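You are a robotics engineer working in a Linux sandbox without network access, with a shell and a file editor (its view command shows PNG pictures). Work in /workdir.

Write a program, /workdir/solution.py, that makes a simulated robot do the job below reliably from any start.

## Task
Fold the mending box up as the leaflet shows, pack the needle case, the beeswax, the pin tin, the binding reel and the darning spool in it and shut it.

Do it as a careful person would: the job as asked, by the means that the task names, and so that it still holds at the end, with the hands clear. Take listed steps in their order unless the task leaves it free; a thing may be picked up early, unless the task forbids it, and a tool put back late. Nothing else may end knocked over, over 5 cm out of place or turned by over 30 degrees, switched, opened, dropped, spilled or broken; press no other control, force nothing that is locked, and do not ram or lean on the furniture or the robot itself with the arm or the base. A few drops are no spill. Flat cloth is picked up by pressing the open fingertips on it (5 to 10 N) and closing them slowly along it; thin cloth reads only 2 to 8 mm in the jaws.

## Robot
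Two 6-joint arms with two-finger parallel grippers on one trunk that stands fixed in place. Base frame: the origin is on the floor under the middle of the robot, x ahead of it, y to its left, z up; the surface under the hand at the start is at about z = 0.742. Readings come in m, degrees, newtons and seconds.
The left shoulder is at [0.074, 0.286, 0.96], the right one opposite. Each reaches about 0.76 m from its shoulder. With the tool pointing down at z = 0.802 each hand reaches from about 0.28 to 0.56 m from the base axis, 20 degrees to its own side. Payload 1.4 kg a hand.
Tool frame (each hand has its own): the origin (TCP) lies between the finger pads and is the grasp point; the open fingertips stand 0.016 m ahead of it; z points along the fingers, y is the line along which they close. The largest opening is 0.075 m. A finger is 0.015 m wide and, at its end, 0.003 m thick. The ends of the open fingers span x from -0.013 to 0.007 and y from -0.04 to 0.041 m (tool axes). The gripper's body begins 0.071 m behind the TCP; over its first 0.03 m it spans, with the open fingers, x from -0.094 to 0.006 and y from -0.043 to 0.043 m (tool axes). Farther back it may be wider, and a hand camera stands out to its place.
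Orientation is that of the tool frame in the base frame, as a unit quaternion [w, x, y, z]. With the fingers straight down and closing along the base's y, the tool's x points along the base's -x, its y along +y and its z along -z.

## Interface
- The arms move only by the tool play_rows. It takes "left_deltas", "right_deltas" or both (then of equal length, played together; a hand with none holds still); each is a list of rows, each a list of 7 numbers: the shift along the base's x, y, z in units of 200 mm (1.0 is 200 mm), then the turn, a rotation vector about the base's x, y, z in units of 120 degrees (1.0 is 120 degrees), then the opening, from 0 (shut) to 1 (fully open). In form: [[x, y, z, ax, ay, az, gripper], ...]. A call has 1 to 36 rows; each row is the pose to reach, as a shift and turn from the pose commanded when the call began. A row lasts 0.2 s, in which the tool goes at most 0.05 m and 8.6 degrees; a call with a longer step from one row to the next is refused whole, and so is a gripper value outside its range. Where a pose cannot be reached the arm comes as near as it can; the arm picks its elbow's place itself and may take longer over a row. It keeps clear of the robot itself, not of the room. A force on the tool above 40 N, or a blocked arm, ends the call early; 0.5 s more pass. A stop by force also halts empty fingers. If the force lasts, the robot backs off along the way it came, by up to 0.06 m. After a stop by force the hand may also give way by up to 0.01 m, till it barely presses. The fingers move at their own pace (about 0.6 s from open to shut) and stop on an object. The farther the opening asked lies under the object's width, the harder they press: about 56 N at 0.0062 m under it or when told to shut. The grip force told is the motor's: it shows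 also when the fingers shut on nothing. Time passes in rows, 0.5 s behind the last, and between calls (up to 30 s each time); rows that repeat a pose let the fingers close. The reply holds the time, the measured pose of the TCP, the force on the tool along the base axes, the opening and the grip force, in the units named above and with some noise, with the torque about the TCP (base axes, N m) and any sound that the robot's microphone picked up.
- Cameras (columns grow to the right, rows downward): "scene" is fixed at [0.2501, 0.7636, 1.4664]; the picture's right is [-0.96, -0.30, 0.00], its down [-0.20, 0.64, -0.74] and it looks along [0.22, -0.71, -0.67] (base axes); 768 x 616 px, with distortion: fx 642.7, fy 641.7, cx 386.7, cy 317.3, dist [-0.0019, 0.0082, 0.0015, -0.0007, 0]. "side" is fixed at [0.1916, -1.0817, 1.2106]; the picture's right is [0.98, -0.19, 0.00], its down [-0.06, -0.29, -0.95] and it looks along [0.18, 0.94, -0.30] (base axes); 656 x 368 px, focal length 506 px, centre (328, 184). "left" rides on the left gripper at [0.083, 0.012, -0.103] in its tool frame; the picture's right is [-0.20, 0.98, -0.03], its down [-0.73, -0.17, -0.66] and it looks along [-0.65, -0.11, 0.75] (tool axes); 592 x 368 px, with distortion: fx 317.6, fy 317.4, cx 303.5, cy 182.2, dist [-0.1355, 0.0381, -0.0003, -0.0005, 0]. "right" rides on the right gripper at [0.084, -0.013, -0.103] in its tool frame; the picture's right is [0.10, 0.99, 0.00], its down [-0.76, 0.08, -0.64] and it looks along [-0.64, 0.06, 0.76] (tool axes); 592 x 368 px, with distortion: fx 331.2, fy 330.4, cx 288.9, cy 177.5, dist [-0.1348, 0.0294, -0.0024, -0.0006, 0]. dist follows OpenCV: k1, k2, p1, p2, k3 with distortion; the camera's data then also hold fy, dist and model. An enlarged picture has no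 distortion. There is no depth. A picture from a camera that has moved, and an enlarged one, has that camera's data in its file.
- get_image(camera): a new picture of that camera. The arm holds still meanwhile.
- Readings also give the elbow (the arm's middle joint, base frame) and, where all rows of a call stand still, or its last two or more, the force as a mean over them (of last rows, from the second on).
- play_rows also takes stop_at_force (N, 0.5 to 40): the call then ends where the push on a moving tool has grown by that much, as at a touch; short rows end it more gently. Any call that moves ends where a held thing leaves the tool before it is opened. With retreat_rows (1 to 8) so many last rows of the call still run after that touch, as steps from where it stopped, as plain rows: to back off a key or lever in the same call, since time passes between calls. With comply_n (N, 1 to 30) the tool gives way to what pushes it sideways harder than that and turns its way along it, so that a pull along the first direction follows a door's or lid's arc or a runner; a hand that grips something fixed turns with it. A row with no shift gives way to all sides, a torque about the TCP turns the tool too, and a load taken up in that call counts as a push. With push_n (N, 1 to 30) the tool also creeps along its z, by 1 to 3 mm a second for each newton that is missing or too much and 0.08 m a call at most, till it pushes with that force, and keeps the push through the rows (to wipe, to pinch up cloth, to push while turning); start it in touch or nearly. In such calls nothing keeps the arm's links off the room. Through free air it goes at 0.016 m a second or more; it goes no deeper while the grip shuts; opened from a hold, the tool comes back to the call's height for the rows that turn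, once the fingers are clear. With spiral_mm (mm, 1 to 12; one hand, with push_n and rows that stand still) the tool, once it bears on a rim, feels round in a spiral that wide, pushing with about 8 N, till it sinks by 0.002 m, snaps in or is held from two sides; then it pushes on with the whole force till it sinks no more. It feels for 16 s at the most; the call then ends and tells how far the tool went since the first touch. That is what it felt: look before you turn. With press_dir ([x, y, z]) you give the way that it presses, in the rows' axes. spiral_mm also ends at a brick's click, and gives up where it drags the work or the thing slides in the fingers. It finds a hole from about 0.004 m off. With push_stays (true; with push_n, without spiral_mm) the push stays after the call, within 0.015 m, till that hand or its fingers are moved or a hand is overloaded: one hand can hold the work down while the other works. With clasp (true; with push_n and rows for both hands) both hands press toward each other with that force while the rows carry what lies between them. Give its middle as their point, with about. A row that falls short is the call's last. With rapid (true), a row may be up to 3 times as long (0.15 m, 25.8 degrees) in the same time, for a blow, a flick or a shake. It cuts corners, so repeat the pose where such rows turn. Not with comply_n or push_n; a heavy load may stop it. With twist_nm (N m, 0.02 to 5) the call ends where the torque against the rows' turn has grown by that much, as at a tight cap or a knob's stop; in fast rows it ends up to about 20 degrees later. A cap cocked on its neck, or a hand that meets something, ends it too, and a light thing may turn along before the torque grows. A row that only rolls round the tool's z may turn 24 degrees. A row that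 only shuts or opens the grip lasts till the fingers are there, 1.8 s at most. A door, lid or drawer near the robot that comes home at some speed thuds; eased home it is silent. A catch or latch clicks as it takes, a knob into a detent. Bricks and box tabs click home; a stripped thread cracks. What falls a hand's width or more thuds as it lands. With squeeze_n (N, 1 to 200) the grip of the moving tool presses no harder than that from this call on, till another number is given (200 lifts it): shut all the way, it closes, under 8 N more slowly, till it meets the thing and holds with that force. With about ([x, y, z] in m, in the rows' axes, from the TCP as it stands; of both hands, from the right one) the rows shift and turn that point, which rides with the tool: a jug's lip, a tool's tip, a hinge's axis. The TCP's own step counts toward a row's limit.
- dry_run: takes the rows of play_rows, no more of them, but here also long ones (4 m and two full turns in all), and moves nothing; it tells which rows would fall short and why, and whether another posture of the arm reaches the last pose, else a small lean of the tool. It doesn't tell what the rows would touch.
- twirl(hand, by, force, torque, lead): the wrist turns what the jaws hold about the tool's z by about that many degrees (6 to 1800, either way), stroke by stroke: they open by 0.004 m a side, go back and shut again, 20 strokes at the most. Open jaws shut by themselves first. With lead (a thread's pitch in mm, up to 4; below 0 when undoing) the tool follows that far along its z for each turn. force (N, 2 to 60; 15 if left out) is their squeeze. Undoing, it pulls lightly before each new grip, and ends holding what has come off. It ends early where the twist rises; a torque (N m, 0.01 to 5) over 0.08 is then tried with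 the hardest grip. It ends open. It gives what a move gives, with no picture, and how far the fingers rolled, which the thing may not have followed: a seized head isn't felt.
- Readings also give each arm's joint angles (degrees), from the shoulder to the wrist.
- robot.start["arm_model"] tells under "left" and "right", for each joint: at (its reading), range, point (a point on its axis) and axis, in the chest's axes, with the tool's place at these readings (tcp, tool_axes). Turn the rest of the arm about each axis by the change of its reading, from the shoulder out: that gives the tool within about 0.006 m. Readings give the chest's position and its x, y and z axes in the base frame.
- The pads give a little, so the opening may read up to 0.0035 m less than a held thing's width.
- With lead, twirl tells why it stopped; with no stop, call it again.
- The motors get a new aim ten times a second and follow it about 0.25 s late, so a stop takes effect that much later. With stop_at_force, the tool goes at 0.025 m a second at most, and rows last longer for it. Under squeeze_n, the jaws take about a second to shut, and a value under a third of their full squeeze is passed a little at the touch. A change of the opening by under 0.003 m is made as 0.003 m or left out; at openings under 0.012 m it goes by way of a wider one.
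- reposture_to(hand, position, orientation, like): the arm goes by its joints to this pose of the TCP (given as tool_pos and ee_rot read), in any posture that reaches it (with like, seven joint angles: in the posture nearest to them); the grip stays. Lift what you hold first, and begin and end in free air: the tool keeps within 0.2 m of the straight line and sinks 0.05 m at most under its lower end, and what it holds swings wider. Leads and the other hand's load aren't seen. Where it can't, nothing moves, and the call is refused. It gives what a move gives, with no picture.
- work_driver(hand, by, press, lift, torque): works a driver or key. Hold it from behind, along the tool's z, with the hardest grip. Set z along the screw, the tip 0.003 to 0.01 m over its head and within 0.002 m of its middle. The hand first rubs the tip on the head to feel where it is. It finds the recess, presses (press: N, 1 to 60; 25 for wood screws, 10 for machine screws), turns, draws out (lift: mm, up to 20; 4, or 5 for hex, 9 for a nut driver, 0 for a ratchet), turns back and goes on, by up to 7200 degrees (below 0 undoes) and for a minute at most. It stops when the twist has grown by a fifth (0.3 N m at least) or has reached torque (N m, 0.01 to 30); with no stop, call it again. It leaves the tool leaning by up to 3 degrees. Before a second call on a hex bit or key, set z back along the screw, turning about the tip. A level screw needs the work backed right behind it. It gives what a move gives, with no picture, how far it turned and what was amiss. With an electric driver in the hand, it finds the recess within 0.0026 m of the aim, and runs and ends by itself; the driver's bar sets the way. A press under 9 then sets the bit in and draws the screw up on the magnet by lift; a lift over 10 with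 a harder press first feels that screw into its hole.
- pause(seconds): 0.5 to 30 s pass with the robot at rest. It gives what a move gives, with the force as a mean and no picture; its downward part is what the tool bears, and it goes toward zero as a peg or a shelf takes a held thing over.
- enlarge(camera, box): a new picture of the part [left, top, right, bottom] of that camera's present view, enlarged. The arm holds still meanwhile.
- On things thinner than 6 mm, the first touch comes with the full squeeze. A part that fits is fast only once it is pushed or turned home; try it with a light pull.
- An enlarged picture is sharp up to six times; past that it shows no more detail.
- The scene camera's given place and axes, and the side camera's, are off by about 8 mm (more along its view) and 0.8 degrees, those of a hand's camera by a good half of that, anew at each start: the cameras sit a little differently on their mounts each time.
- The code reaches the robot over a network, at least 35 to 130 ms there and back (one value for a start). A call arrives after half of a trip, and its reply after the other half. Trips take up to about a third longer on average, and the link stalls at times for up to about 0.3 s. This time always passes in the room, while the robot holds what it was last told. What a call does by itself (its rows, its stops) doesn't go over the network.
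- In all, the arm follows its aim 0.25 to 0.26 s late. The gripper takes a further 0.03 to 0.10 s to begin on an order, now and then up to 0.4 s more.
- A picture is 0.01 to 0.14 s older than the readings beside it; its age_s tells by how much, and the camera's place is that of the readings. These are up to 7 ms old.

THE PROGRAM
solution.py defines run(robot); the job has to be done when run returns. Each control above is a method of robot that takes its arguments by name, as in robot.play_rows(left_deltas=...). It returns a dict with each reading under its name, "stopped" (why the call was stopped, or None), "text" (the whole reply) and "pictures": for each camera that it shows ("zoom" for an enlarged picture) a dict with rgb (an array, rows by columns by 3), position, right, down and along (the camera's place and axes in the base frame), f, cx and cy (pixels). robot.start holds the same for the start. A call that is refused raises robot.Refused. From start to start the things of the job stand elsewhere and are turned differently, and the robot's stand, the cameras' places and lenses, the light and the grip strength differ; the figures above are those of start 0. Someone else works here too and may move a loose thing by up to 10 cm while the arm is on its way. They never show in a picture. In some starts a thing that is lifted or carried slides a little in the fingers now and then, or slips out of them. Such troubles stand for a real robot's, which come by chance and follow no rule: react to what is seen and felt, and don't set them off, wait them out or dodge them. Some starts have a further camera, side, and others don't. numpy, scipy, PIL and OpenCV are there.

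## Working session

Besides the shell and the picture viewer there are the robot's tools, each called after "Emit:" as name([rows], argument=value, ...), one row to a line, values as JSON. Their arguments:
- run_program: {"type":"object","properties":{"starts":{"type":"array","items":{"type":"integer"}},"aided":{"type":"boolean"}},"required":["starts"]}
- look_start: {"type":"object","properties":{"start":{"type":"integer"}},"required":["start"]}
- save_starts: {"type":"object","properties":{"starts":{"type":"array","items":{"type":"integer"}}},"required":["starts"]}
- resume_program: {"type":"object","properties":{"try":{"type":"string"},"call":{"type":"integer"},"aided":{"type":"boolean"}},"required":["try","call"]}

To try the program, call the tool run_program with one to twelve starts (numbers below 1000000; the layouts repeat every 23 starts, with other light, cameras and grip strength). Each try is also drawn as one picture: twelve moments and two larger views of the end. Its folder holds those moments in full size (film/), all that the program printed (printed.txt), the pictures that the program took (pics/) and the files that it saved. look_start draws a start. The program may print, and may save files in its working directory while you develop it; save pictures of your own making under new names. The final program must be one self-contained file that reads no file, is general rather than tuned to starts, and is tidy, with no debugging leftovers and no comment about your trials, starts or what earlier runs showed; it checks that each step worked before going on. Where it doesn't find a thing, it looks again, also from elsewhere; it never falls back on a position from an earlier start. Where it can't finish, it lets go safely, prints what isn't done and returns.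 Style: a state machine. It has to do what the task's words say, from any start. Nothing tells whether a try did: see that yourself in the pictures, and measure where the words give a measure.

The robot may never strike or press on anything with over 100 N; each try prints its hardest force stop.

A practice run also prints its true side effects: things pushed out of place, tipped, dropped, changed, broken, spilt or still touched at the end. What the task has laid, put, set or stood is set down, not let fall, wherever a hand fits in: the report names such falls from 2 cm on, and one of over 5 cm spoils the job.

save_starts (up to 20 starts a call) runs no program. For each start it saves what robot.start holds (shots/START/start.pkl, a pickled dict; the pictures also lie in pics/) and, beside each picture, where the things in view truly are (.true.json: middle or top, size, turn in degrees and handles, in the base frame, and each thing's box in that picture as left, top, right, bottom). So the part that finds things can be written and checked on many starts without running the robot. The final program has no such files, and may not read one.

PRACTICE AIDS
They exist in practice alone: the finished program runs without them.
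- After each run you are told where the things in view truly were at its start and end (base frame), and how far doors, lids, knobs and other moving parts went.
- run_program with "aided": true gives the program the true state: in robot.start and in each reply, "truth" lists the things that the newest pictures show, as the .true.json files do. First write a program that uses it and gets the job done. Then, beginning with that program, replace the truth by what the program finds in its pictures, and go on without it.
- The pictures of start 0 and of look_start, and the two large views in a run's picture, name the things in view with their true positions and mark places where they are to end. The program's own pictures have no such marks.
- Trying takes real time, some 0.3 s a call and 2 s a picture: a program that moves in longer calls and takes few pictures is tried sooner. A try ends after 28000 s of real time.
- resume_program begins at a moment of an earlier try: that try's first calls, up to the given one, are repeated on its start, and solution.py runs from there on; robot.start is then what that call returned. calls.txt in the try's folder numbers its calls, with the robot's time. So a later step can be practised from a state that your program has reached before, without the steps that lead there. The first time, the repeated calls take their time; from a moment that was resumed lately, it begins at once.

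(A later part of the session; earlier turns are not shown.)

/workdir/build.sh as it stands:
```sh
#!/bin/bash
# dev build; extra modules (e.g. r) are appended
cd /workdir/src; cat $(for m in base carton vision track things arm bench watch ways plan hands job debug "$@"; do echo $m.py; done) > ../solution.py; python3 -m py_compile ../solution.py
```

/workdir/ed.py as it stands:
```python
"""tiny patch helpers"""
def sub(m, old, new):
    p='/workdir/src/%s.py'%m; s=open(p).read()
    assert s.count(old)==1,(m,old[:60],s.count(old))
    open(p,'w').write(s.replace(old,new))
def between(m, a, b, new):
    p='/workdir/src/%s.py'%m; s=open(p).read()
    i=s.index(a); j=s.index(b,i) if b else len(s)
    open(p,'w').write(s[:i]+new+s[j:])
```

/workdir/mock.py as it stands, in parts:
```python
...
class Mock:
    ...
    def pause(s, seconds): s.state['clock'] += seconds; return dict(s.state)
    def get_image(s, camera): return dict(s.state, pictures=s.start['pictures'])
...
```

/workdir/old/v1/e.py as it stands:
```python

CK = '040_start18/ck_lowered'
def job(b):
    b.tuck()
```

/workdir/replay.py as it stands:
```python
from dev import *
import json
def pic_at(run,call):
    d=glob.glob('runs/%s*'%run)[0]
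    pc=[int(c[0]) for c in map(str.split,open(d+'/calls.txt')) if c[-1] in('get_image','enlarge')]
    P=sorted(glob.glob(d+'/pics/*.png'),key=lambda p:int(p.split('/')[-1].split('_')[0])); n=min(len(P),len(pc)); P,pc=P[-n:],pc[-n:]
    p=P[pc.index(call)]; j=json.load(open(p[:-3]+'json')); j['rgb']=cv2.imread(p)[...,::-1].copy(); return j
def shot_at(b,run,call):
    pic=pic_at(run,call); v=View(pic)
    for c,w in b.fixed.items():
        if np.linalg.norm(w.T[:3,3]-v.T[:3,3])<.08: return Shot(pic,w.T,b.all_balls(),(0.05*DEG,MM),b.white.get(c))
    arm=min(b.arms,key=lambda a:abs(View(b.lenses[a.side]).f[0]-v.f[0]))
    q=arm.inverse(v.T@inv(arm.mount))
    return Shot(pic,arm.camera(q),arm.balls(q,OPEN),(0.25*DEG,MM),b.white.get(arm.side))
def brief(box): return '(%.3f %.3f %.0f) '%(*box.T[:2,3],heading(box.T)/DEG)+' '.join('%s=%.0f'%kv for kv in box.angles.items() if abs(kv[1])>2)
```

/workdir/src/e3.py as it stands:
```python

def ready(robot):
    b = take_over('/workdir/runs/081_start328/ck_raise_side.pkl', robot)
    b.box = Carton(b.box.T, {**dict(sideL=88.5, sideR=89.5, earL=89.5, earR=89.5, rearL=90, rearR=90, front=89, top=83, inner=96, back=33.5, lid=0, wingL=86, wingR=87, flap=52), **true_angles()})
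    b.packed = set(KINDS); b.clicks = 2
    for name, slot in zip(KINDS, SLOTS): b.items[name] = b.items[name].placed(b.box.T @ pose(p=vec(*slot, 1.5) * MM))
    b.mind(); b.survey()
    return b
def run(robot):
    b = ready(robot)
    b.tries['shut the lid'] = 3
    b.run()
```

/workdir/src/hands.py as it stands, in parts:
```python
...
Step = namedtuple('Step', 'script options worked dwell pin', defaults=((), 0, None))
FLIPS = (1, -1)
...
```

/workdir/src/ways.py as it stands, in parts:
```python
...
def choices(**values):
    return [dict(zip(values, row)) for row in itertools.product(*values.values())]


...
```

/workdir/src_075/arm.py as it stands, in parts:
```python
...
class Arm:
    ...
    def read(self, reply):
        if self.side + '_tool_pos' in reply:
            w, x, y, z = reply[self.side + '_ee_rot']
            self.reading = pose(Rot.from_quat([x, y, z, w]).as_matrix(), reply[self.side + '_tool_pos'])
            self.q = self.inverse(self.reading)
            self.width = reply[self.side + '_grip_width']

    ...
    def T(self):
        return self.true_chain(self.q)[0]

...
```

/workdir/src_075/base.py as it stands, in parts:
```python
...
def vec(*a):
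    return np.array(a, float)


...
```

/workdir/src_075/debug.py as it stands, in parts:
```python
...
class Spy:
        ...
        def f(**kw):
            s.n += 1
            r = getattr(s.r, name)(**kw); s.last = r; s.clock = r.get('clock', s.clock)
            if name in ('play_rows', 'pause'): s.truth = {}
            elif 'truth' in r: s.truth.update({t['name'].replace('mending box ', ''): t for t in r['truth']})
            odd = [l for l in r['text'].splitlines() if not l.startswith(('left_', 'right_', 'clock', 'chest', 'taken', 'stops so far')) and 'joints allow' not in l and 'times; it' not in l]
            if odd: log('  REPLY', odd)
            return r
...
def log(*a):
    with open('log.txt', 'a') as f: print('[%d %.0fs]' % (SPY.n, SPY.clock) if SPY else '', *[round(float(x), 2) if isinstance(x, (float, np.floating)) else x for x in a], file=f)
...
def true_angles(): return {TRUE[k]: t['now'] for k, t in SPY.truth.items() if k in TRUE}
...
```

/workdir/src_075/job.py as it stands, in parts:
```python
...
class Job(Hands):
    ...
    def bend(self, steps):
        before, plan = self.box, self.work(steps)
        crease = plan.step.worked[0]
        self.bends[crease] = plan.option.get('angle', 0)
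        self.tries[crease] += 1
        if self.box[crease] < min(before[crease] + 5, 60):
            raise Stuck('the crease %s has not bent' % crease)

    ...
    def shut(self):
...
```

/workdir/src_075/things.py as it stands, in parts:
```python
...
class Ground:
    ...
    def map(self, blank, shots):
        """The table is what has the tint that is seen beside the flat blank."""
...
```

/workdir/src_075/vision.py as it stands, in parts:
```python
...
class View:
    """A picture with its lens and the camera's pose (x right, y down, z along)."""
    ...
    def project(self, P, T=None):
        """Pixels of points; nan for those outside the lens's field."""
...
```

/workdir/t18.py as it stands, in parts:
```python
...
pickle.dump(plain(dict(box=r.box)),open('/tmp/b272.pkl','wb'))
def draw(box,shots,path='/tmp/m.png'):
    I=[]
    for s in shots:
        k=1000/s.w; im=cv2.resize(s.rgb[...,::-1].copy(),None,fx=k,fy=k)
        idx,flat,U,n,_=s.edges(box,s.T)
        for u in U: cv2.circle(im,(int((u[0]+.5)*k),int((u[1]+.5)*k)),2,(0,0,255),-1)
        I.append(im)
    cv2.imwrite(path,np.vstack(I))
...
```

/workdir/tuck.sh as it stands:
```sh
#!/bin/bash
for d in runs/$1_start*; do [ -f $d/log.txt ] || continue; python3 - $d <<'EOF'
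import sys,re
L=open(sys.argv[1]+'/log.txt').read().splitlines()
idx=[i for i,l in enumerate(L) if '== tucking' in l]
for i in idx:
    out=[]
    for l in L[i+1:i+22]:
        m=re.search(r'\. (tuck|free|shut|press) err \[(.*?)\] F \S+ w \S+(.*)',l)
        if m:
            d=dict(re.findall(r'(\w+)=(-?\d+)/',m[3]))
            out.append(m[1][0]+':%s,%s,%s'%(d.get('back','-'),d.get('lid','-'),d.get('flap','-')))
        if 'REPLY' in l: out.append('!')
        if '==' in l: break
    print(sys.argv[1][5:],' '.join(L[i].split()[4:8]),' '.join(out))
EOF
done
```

Emit:
resume_program(try="077_start328", call=838, aided=true)

```text
start 328: the program ran to its end; ended at 2841 s after 755 calls; force stops 0; side effects: none; picture: runs/082_start328/film.png
truly, at the start (base frame, m): mending box middle [0.344, 0.243, 0.74], turned -102.0 degrees; needle case middle [0.4, -0.188, 0.756], turned -132.0 degrees; mending box inside top [0.346, 0.243, 0.742], turned -102.0 degrees; beeswax middle [0.408, -0.084, 0.757], turned 165.0 degrees; pin tin middle [0.487, -0.129, 0.758], turned 168.0 degrees; binding reel middle [0.539, -0.154, 0.758], turned -106.0 degrees; darning spool middle [0.471, -0.178, 0.763], turned -79.0 degrees; notions board middle [0.458, -0.152, 0.743], turned -99.0 degrees; mending box right side middle [0.32, 0.133, 0.74], turned to 0.0 degrees (shut 90.0, open 0.0); mending box right back ear middle [0.416, 0.112, 0.74], turned to 0.0 degrees (shut 90.0, open 0.0); mending box right front ear middle [0.222, 0.154, 0.74], turned to -0.0 degrees (shut 90.0, open 0.0); mending box back wall middle [0.44, 0.223, 0.74], turned to -0.0 degrees (shut 90.0, open 0.0); mending box front wall middle [0.248, 0.264, 0.74], turned to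 -0.0 degrees (shut 90.0, open 0.0); mending box wall top middle [0.224, 0.27, 0.74], turned to -0.0 degrees (shut 90.0, open 0.0); mending box right lid wing middle [0.512, 0.101, 0.74], turned to 0.0 degrees (shut 90.0, open 0.0); mending box inner wall middle [0.2, 0.275, 0.74], turned to 0.0 degrees (shut 90.0, open 0.0)
truly, at the end (base frame, m): mending box middle [0.433, 0.245, 0.74], turned 34.0 degrees; needle case middle [0.498, 0.24, 0.75], turned -121.0 degrees; mending box inside top [0.432, 0.246, 0.742], turned 34.0 degrees; beeswax middle [0.46, 0.289, 0.752], turned 62.0 degrees; pin tin middle [0.442, 0.227, 0.752], turned 141.0 degrees; binding reel middle [0.369, 0.242, 0.752], turned -45.0 degrees; darning spool middle [0.409, 0.198, 0.757], turned -78.0 degrees; mending box left lid wing middle [0.324, 0.249, 0.839], turned to 86.5 degrees (shut 90.0, open 0.0); mending box lid middle [0.388, 0.312, 0.841], turned to 58.0 degrees (shut 90.0, open 0.0); mending box lid flap middle [0.41, 0.279, 0.915], turned to 50.6 degrees (shut 90.0, open 0.0); mending box left back ear middle [0.336, 0.268, 0.762], turned to 88.3 degrees (shut 90.0, open 0.0); mending box back wall middle [0.383, 0.32, 0.757], turned to 50.7 degrees (shut 90.0, open 0.0); mending box right lid wing middle [0.47, 0.348, 0.839], turned to 87.0 degrees (shut 90.0, open 0.0); mending box right back ear middle [0.448, 0.344, 0.762], turned to 88.4 degrees (shut 90.0, open 0.0); mending box left side middle [0.357, 0.193, 0.762], turned to 89.0 degrees (shut 90.0, open 0.0)
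truly, parts that move: mending box right side turns from 90 (shut) to 0 (open) degrees: 0 at the start, 0 to 142.8 on the way, 89 at the end; mending box right back ear turns from 90 (shut) to 0 (open) degrees: 0 at the start, -14.4 to 154.3 on the way, 88.4 at the end; mending box right front ear turns from 90 (shut) to 0 (open) degrees: -0 at the start, -11.4 to 147.8 on the way, 89.5 at the end; mending box back wall turns from 90 (shut) to 0 (open) degrees: -0 at the start, -1.3 to 90.6 on the way, 50.7 at the end; mending box front wall turns from 90 (shut) to 0 (open) degrees: -0 at the start, -0 to 90.8 on the way, 89.3 at the end; mending box wall top turns from 90 (shut) to 0 (open) degrees: -0 at the start, -0 to 98.1 on the way, 87.4 at the end; mending box right lid wing turns from 90 (shut) to 0 (open) degrees: 0 at the start, 0 to 146.2 on the way, 87 at the end; mending box inner wall turns from 90 (shut) to 0 (open) degrees: 0 at the start, 0 to 109.7 on the way, 91.6 at the end
Not done: shut the lid.
Trouble in trying to fold the wings and the flap: there is no room for the hands.
Trouble in trying to fold the wings and the flap: the crease flap has not bent.
```

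```bash
cd /workdir; ./tuck.sh 082 | cut -c1-220; grep -n "== tucking" runs/082_start328/log.txt | cut -c1-100; grep -E "== |STUCK|survey" runs/082_start328/log.txt | sed -E 's/ +/ /g' | cut -c1-110 | sed -n '1,34p'
```

```text
082_start328 right x=0 skew=-45 flip=1 t:-,66,60 t:-,75,54 t:-,78,54 t:-,84,54 t:-,86,37 f:-,86,43 f:-,86,43 f:-,86,43 s:-,88,12 p:-,89,9
082_start328 right x=0 skew=-15 flip=-1 t:84,74,52 t:85,78,52 t:86,82,52 t:-,87,47 t:-,89,34 f:-,89,33 f:-,89,33 f:-,89,33 s:-,90,18 p:-,92,-6
082_start328 right x=0 skew=-45 flip=1 t:84,74,48 t:86,80,48 t:86,83,48 t:-,87,48 t:-,87,30 f:-,86,33 f:-,88,38 f:-,89,38 s:-,90,19 p:-,92,-1
17:[124 1566s] == tucking right x=0 skew=-45 flip=1 0.33
71:[314 1827s] == tucking right x=0 skew=-15 flip=-1 0.9
203:[723 2654s] == tucking right x=0 skew=-45 flip=1 0.55
[84 1524s] survey (0.389 0.154 36) 714 0.85 ERR 1.0mm 0.6 
[84 1524s] == steadying right depth=10 skew=-15 flip=1 0.78
[93 1538s] == lid_push left x=0 tilt=30 bearing=140 roll=150 0.87
[124 1566s] == tucking right x=0 skew=-45 flip=1 0.33
[184 1632s] survey (0.394 0.155 31) back=48 lid=27 flap=101 398 0.72 wingL flap ERR 1.4mm 0.2 flap+70 lid-25 w
[186 1642s] survey (0.393 0.153 31) back=50 lid=51 flap=38 563 0.81 flap ERR 1.6mm 0.2 flap+7
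[188 1651s] survey (0.393 0.152 31) back=50 lid=53 flap=30 801 0.78 ERR 2.5mm 0.2 
[188 1651s] == carrying left panel=front along=-40 angle=0 skew=-20 flip=1 0.87
[203 1685s] survey (0.460 0.158 31) 434 0.89 ERR 1.3mm 0.1 
[203 1685s] == edge_fold right panel=flap along=-40 skew=45 flip=-1 twist=0 sink=22 angle=108 0.73
[223 1713s] survey (0.457 0.163 31) flap=52 439 0.91 ERR 2.0mm 0.1 
[223 1713s] == carrying right panel=sideL along=-40 angle=0 skew=20 flip=-1 0.87
[238 1739s] survey (0.377 0.113 1) 520 0.89 ERR 2.9mm 0.2 
[238 1739s] == carrying right panel=sideR along=0 angle=0 skew=-45 flip=1 0.7
[256 1762s] survey (0.377 0.113 1) 533 0.91 ERR 2.6mm 0.1 
[256 1762s] == carrying left panel=front along=-40 angle=0 skew=0 flip=1 1.0
[274 1790s] survey (0.381 0.120 -13) 585 0.88 ERR 1.8mm 0.0 
[274 1790s] == steadying right depth=10 skew=15 flip=1 0.88
[284 1804s] == lid_push left x=0 tilt=30 bearing=180 roll=150 1.0
[314 1827s] == tucking right x=0 skew=-15 flip=-1 0.9
[373 1898s] survey (0.387 0.149 -15) back=76 lid=28 flap=94 444 0.73 lid flap ERR 4.0mm 0.2 flap+99 lid-28 bac
[375 1906s] survey (0.386 0.145 -15) back=52 lid=55 flap=-6 559 0.87 ERR 0.5mm 0.3 
[375 1906s] == carrying left panel=front along=0 angle=0 skew=-20 flip=1 0.87
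[390 1941s] survey (0.460 0.194 30) 435 0.89 ERR 1.0mm 0.4 
[390 1941s] == edge_fold right panel=flap along=-40 skew=45 flip=-1 twist=35 sink=22 angle=108 0.62
[407 1972s] survey (0.433 0.236 31) flap=32 422 0.83 ERR 0.3mm 0.4 
[407 1972s] STUCK fold the wings and the flap there is no room for the hands
[412 2005s] survey (0.432 0.236 31) flap=31 408 0.82 ERR 0.2mm 0.3 
[412 2005s] STUCK fold the wings and the flap there is no room for the hands
[417 2039s] survey (0.433 0.236 31) flap=31 427 0.86 ERR 0.8mm 0.4 
[417 2039s] STUCK fold the wings and the flap there is no room for the hands
[422 2073s] survey (0.433 0.236 31) flap=32 426 0.86 ERR 0.4mm 0.4 
[422 2073s] == carrying left panel=front along=0 angle=0 skew=-20 flip=1 0.71
[438 2126s] survey (0.461 0.217 24) 507 0.90 ERR 1.7mm 0.4 
```

```bash
cd /workdir && sed -n '15,29p;59,78p;193,210p' runs/082_start328/log.txt | sed -E 's/ +/ /g; s/ [0-9]+s\]/]/' | cut -c1-130; cat > crop.py <<'EOF'
"""crop.py run ck size calls...: crops of the scene pictures round the box's front"""
from replay import *
run,size=sys.argv[1],float(sys.argv[2]); P=vec(*map(float,sys.argv[3].split(','))); I=[]
for c in map(int,sys.argv[4:]):
    v=View(pic_at(run,c)); u=v.project(P[None])[0]; r=int(size*v.f[0]/np.linalg.norm(P-v.T[:3,3]))
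    im=cv2.resize(cv2.getRectSubPix(v.rgb[...,::-1].copy(),(2*r,2*r),tuple(map(float,u))),(320,320),interpolation=cv2.INTER_CUBIC); cv2.putText(im,str(c),(4,16),0,.5,(0,255,255)); I.append(im)
I+=[0*I[0]]*(-len(I)%4); cv2.imwrite('/tmp/m.png',np.vstack([np.hstack(I[i:i+4]) for i in range(0,len(I),4)]))
EOF
grep -n "def settle" -A22 src/arm.py
```

```text
[120] . lower err [ 4.72 -1.16 0.16] F 1.6 w 0.0 back=91/90 lid=54/58
[124] lowered 459 0.91 ERR 1.7mm 0.5 
[124] == tucking right x=0 skew=-45 flip=1 0.33
[128] glance 278 0.66 ERR 2.1mm 0.5 
[143] . tuck err [-8.47 0.46 -2.14] F 2.5 w 44.9 flap=60/70 lid=66/63
[149] . tuck err [-9.49 1.42 -2.44] F 3.4 w 44.9 flap=54/91 lid=75/65
[155] . tuck err [-9.61 -2.47 -1.55] F 3.9 w 45.1 flap=54/106 lid=78/68
[161] . tuck err [-8.99 -2.67 -1.8 ] F 4.2 w 45.2 flap=54/116 lid=84/72
[167] . tuck err [12.56 -0.03 6.16] F 4.0 w 45.2 flap=37/110 lid=86/78
[169] . free err [-5.97 -9.08 -8.54] F 2.0 w 49.0 flap=43/97 lid=86/80
[171] . free err [-5.08 -6.18 -5.96] F 2.0 w 53.0 flap=43/97 lid=86/82
[173] . free err [-4.3 -6.05 -5.64] F 2.0 w 53.0 flap=43/97 lid=86/82
[175] . shut err [-3.05 -6.95 2.36] F 4.0 w 52.7 flap=12/90 lid=88/90
[177] . press err [-4.91 -6.25 3.27] F 12.0 w 52.7 flap=9/90 lid=89/90
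[184] survey (0.394 0.155 31) back=48 lid=27 flap=101 398 0.72 wingL flap ERR 1.4mm 0.2 flap+70 lid-25 wingL+32
[278] glance 591 0.85 ERR 1.7mm 0.1 
[284] == lid_push left x=0 tilt=30 bearing=180 roll=150 1.0
[288] glance 324 0.79 ERR 1.3mm 0.0 
[295] . raise err [ -1.54 -16.19 4.63] F 4.5 w 0.0 back=65/60
[297] . raise err [-1.51 -3.14 0.75] F 0.7 w 0.0 back=62/72
[299] . raise err [-1.01 1.87 0.5 ] F 0.0 w 0.0 back=63/80
[301] . lower err [ -1.2 -10.85 2.52] F 4.5 w 0.0 back=81/85 lid=59/52
[303] . lower err [-1.34 -7.44 2.17] F 2.4 w 0.0 back=81/90 lid=62/52
[305] . lower err [ 0.1 1.19 -0.45] F 0.6 w 0.0 back=78/90 lid=62/52
[307] . lower err [0.17 0.62 0.46] F 0.8 w 0.0 back=78/90 lid=62/52
[310] . lower err [0.51 0.19 2.62] F 1.7 w 0.0 back=80/90 lid=63/58
[314] lowered 409 0.82 ERR 0.6mm 0.4 
[314] == tucking right x=0 skew=-15 flip=-1 0.9
[318] glance 468 0.77 ERR 1.5mm 0.4 lid-7 back+7
[332] . tuck err [ 3.86 -19.33 0.13] F 2.5 w 44.0 back=84/90 flap=52/70 lid=74/63
[338] . tuck err [ 2.51 -30.92 -3.16] F 3.4 w 43.9 back=85/90 flap=52/91 lid=78/65
[344] . tuck err [ 2.49 -37.83 -6.43] F 3.9 w 43.7 back=86/90 flap=52/106 lid=82/68
[350] . tuck err [ 2.3 -42.78 -12.09] F 4.2 w 43.7 flap=47/116 lid=87/72
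[356] . tuck err [ 8.27 -37.68 -7.62] F 4.0 w 43.7 flap=34/110 lid=89/78
[358] . free err [ 3.55 -28.85 -7.46] F 2.0 w 49.1 flap=33/97 lid=89/80
[703] . raise err [ 1.11 -10.47 11.67] F 4.4 w 0.0 back=60/48 front=91/83 inner=92/98 top=87/82 wingR=87/91
[705] . raise err [ 1.05 -3.54 5.78] F 1.4 w 0.0 back=60/60 front=91/83 inner=92/98 lid=61/55 top=87/82 wingR=87/91
[707] . raise err [1.02 0.62 4.2 ] F 0.6 w 0.0 back=65/72 front=91/83 inner=92/98 lid=62/55 top=87/82 wingR=87/91
[709] . raise err [1.14 0.91 4.25] F 0.9 w 0.0 back=73/80 flap=48/66 front=91/83 inner=92/98 lid=60/55 rearL=96/88 top=87/82 wingR
[711] . lower err [ 1.13 -4.87 4.84] F 4.4 w 0.0 back=84/85 flap=48/66 front=91/83 inner=92/98 lid=62/55 top=87/82 wingR=87/91
[713] . lower err [ 1.05 -3.43 4.86] F 3.8 w 0.0 back=87/90 flap=48/66 front=91/83 inner=92/98 lid=62/55 top=87/82 wingR=87/91
[715] . lower err [ 0.32 2.69 -0.11] F 3.2 w 0.0 back=83/90 flap=48/66 front=91/83 inner=92/98 lid=66/55 top=87/82 wingR=87/91
[717] . lower err [1.01 2.05 0.08] F 3.7 w 0.0 back=83/90 flap=48/66 front=91/83 inner=92/98 lid=67/55 top=87/82 wingR=87/91
[719] . lower err [ 0.12 1.38 -0.35] F 4.0 w 0.0 back=83/90 flap=48/66 front=91/83 inner=92/98 lid=70/58 top=87/82 wingR=87/91
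[723] lowered 278 0.75 ERR 1.7mm 0.4 lid-8 top-5 inner+5 flap+18 back+7 wingR+5 wingL-4
[723] == tucking right x=0 skew=-45 flip=1 0.55
[727] glance 246 0.59 ERR 2.0mm 0.3 lid-12 flap+19 back+7 wingR+5 top-5
[741] . tuck err [-6.16 -0.14 -2.68] F 1.6 w 44.3 back=84/90 flap=48/70 front=89/83 lid=74/63 top=87/82 wingR=87/91
[747] . tuck err [-8.75 1.24 -2.76] F 2.8 w 44.3 back=86/90 flap=48/91 front=89/83 lid=80/65 top=87/82 wingR=87/91
[753] . tuck err [-6.53 -1.71 -0.79] F 3.4 w 44.4 back=86/90 flap=48/106 front=89/83 lid=83/68 top=87/82 wingL=87/83 wingR=87/91
[759] . tuck err [-5.26 -4.54 -1.94] F 3.8 w 44.6 flap=48/116 front=89/83 lid=87/72 top=87/82 wingL=87/83
[765] . tuck err [-2.56 10.37 6.14] F 3.6 w 44.2 flap=30/110 front=89/83 lid=87/78 top=87/82 wingL=87/83
[767] . free err [ -0.96 -10.51 -4.77] F 2.0 w 47.2 flap=33/97 front=89/83 lid=86/80 top=87/82 wingL=87/83
285:    def settle(self, *arms, within=0.7 * MM, free=None):
286-        """Nudge the hands until they stand where they were sent. `free` gives the directions in which a hand in touch can move."""
287-        axes = {arm: np.array((free or {}).get(arm, np.eye(3))) for arm in arms}
288-        for gain in (0.8, 0.7, 0.6, 0.6):
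289-            off = {arm: axes[arm] @ (apply(arm.aim, TIP) - arm.tip) @ axes[arm] for arm in arms}
290-            off = {arm: d for arm, d in off.items() if np.linalg.norm(d) > within}
291-            if not off:
292-                return
293-            for arm, d in off.items():
294-                arm.bias = np.clip(arm.bias + gain * d, -0.015, 0.015)
295-            self.play({arm: [(arm.goal, arm.gap, arm.push)] for arm in off})
```

```bash
cd /workdir
python3 - <<'EOF'
s=open('/workdir/src/e3.py').read()
s=s[:s.index('def run')]+'''def crease_flap(b, angle, dwell):
    b.bend([Step(edge_fold, choices(panel=['flap'], along=(-40, 40), skew=range(-60, 61, 15), flip=FLIPS, twist=(0, 18, 35), sink=(0, 20), angle=[angle]), ['flap'], dwell)])
def look(b, what):
    for c in b.fixed: b.robot.get_image(camera=c)
    log(what, {k: v for k, v in true_angles().items() if k in ('back', 'lid', 'flap', 'wingL', 'wingR')})
def run(robot):
    b = ready(robot)
    crease_flap(b, 150, 10); look(b, 'creased')
    b.shut(); look(b, 'shut')
    for _ in range(2): b.robot.pause(seconds=20); look(b, 'later')
'''
open('/workdir/src/e3.py','w').write(s)
EOF
./build.sh e e3
```

```text
(no output)
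```

Emit:
resume_program(try="077_start328", call=838, aided=true)

```text
start 328: the program ran to its end; ended at 1771 s after 160 calls; force stops 0; side effects: none; picture: runs/083_start328/film.png
truly, at the start (base frame, m): mending box middle [0.344, 0.243, 0.74], turned -102.0 degrees; needle case middle [0.4, -0.188, 0.756], turned -132.0 degrees; mending box inside top [0.346, 0.243, 0.742], turned -102.0 degrees; beeswax middle [0.408, -0.084, 0.757], turned 165.0 degrees; pin tin middle [0.487, -0.129, 0.758], turned 168.0 degrees; binding reel middle [0.539, -0.154, 0.758], turned -106.0 degrees; darning spool middle [0.471, -0.178, 0.763], turned -79.0 degrees; notions board middle [0.458, -0.152, 0.743], turned -99.0 degrees; mending box right side middle [0.32, 0.133, 0.74], turned to 0.0 degrees (shut 90.0, open 0.0); mending box right back ear middle [0.416, 0.112, 0.74], turned to 0.0 degrees (shut 90.0, open 0.0); mending box right front ear middle [0.222, 0.154, 0.74], turned to -0.0 degrees (shut 90.0, open 0.0); mending box back wall middle [0.44, 0.223, 0.74], turned to -0.0 degrees (shut 90.0, open 0.0); mending box front wall middle [0.248, 0.264, 0.74], turned to -0.0 degrees (shut 90.0, open 0.0); mending box wall top middle [0.224, 0.27, 0.74], turned to -0.0 degrees (shut 90.0, open 0.0); mending box right lid wing middle [0.512, 0.101, 0.74], turned to 0.0 degrees (shut 90.0, open 0.0); mending box inner wall middle [0.2, 0.275, 0.74], turned to 0.0 degrees (shut 90.0, open 0.0)
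truly, at the end (base frame, m): mending box middle [0.357, 0.16, 0.74], turned 22.0 degrees; beeswax middle [0.389, 0.201, 0.752], turned 50.0 degrees; pin tin middle [0.355, 0.158, 0.752], turned 130.0 degrees; binding reel middle [0.303, 0.17, 0.752], turned -54.0 degrees; darning spool middle [0.327, 0.118, 0.757], turned -87.0 degrees; mending box left lid wing middle [0.249, 0.193, 0.842], turned to 86.6 degrees (shut 90.0, open 0.0); mending box lid middle [0.325, 0.241, 0.843], turned to 53.6 degrees (shut 90.0, open 0.0); mending box lid flap middle [0.338, 0.209, 0.908], turned to 89.4 degrees (shut 90.0, open 0.0); mending box left back ear middle [0.267, 0.204, 0.762], turned to 88.5 degrees (shut 90.0, open 0.0); mending box back wall middle [0.324, 0.244, 0.757], turned to 50.5 degrees (shut 90.0, open 0.0); mending box right lid wing middle [0.413, 0.258, 0.842], turned to 87.0 degrees (shut 90.0, open 0.0); mending box right back ear middle [0.392, 0.254, 0.762], turned to 88.6 degrees (shut 90.0, open 0.0)
truly, parts that move: mending box right side turns from 90 (shut) to 0 (open) degrees: 0 at the start, 0 to 89.1 on the way, 89.1 at the end; mending box right back ear turns from 90 (shut) to 0 (open) degrees: 0 at the start, 0 to 90.3 on the way, 88.6 at the end; mending box right front ear turns from 90 (shut) to 0 (open) degrees: -0 at the start, -0 to 90.9 on the way, 90.9 at the end; mending box back wall turns from 90 (shut) to 0 (open) degrees: -0 at the start, -0 to 90.6 on the way, 50.5 at the end; mending box front wall turns from 90 (shut) to 0 (open) degrees: -0 at the start, -0 to 90.7 on the way, 89.4 at the end; mending box wall top turns from 90 (shut) to 0 (open) degrees: -0 at the start, -0 to 80.5 on the way, 80.5 at the end; mending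 box right lid wing turns from 90 (shut) to 0 (open) degrees: 0 at the start, 0 to 87.4 on the way, 87 at the end; mending box inner wall turns from 90 (shut) to 0 (open) degrees: 0 at the start, 0 to 98.5 on the way, 98.4 at the end
```

```bash
cd /workdir; ./tuck.sh 083 | cut -c1-220; grep -E "== |STUCK|survey|creased|shut \{|later|REPLY" runs/083_start328/log.txt | sed -E 's/ +/ /g' | cut -c1-125 | sed -n '1,24p'
```

```text
083_start328 right x=0 skew=-30 flip=1 t:-,65,- t:-,68,101 t:-,71,111 t:-,77,111 f:-,79,96 f:-,82,96 f:-,82,95 s:-,91,- p:-,91,-
[84 1524s] survey (0.389 0.155 36) 703 0.84 ERR 1.0mm 0.6 
[84 1524s] == carrying left panel=sideL along=-40 angle=0 skew=0 flip=1 1.0
[102 1556s] survey (0.376 0.200 -9) 732 0.87 ERR 2.5mm 0.5 
[102 1556s] == edge_fold left panel=flap along=-40 skew=15 flip=-1 twist=0 sink=20 angle=150 0.86
[123 1593s] survey (0.381 0.203 -8) flap=27 621 0.79 flap ERR 2.4mm 0.1 flap-63 lid+5
[125 1599s] survey (0.381 0.203 -8) flap=88 969 0.87 ERR 2.5mm 0.1 
[127 1599s] creased {'flap': 89.5, 'wingL': 86.4, 'lid': -0.1, 'wingR': 86.9, 'back': 28.5}
[127 1599s] == carrying left panel=sideL along=-40 angle=0 skew=0 flip=1 1.0
[143 1630s] survey (0.379 0.163 23) 667 0.78 ERR 1.6mm 0.2 
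[143 1630s] == steadying right depth=10 skew=0 flip=1 1.0
[152 1643s] == lid_push left x=0 tilt=30 bearing=180 roll=210 1.0
[183 1671s] == tucking right x=0 skew=-30 flip=1 0.8
[228 1725s] survey (0.379 0.160 23) back=49 lid=54 flap=90 384 0.90 ERR 0.7mm 0.1 
[230 1725s] shut {'wingL': 86.6, 'lid': 53.6, 'flap': 89.4, 'back': 50.5, 'wingR': 87.0}
[233 1750s] later {'wingL': 86.6, 'lid': 53.6, 'flap': 89.4, 'back': 50.5, 'wingR': 87.0}
[236 1771s] later {'wingL': 86.6, 'lid': 53.6, 'flap': 89.4, 'back': 50.5, 'wingR': 87.0}
```

```bash
cd /workdir && ls && wc -l src/*.py && cat src/e3.py && cat src/e.py
```

```text
__pycache__
_t.py
ba.py
build.sh
crop.py
data.py
dev.py
dry.py
dryall.sh
ed.py
feas.py
feas2.py
final.sh
flat.py
kfit.py
kfit2.py
kfit3.py
kp.py
last.sh
lg.sh
lint.py
log.txt
mk.sh
mock.py
mont.py
old
pic.py
pics
plot.py
py.sh
rect.py
replay.py
roll.sh
runs
shots
solution.py
solution_070.py
solution_076.py
src
src_057
src_059
src_060
src_069
src_075
start0
t1.py
t10.py
t11.py
t12.py
t13.py
t14.py
t15.py
t16.py
t17.py
t18.py
t19.py
t2.py
t20.py
t21.py
t22.py
t3.py
t4.py
t5.py
t6.py
t7.py
t8.py
t9.py
top.py
tr.py
tuck.sh
why.py
   295 src/arm.py
   114 src/base.py
   125 src/bench.py
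   148 src/carton.py
    93 src/debug.py
    25 src/e.py
    12 src/e2.py
    18 src/e3.py
   323 src/hands.py
   223 src/job.py
     3 src/k.py
    19 src/p.py
   178 src/plan.py
     3 src/r.py
     5 src/s.py
   199 src/things.py
   254 src/track.py
    48 src/vision.py
   243 src/watch.py
   376 src/ways.py
    11 src/x.py
  2715 total

def ready(robot):
    b = take_over('/workdir/runs/081_start328/ck_raise_side.pkl', robot)
    b.box = Carton(b.box.T, {**dict(sideL=88.5, sideR=89.5, earL=89.5, earR=89.5, rearL=90, rearR=90, front=89, top=83, inner=96, back=33.5, lid=0, wingL=86, wingR=87, flap=52), **true_angles()})
    b.packed = set(KINDS); b.clicks = 2
    for name, slot in zip(KINDS, SLOTS): b.items[name] = b.items[name].placed(b.box.T @ pose(p=vec(*slot, 1.5) * MM))
    b.mind(); b.survey()
    return b
def crease_flap(b, angle, dwell):
    b.bend([Step(edge_fold, choices(panel=['flap'], along=(-40, 40), skew=range(-60, 61, 15), flip=FLIPS, twist=(0, 18, 35), sink=(0, 20), angle=[angle]), ['flap'], dwell)])
def look(b, what):
    for c in b.fixed: b.robot.get_image(camera=c)
    log(what, {k: v for k, v in true_angles().items() if k in ('back', 'lid', 'flap', 'wingL', 'wingR')})
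def run(robot):
    b = ready(robot)
    crease_flap(b, 150, 10); look(b, 'creased')
    b.shut(); look(b, 'shut')
    for _ in range(2): b.robot.pause(seconds=20); look(b, 'later')

def take_over(path, robot):
    b = load(path, Job, robot)
    r = b.robot.pause(seconds=0.5)
    for arm in b.arms:
        arm.read(r); arm.restart(); arm.gap = arm.width if arm.width > MM else 0.0
    for c in ('scene', 'side', 'left', 'right'):
        if c in b.fixed or c in ('left', 'right'): b.robot.get_image(camera=c)
    tell('now'); b.adopt(true_box(b))
    return b
def run(robot):
    b = take_over('/workdir/runs/061_start272/ck_shut_lid.pkl', robot)
    b.robot.pause(seconds=7)
    b.move(b.right, shifted(b.right.T, b.box.along(0, 0.015)), backed(shifted(b.right.T, b.box.along(0, 0.015)), 0.05), speed=0.06)
    b.move(b.left, shifted(b.left.T, 0.05 * UP), speed=0.04)
    b.box = Carton(b.box.T, {**b.box.angles, 'back': 88, 'lid': 93, 'flap': 86, 'wingL': 88, 'wingR': 88})
    b.worked = ('back', 'lid', 'flap'); b.tries['shut the lid'] = 1
    b.survey('back', 'lid', 'flap')
    tell('after', {k: round(v, 1) for k, v in b.box.angles.items()}); save(b, 'sprung')
    b.work([carry_step(['sideL'], [b.place(vec(0.345, 0.204, -158))], [10])])
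    tell('leaned in', b.tight_sides()); save(b, 'leaned')
    try: Job.shut(b)
    except Stuck as e: log('STUCK', e); b.upset = True; b.setbacks = 1
    save(b, 'caught')
    b.run()
```

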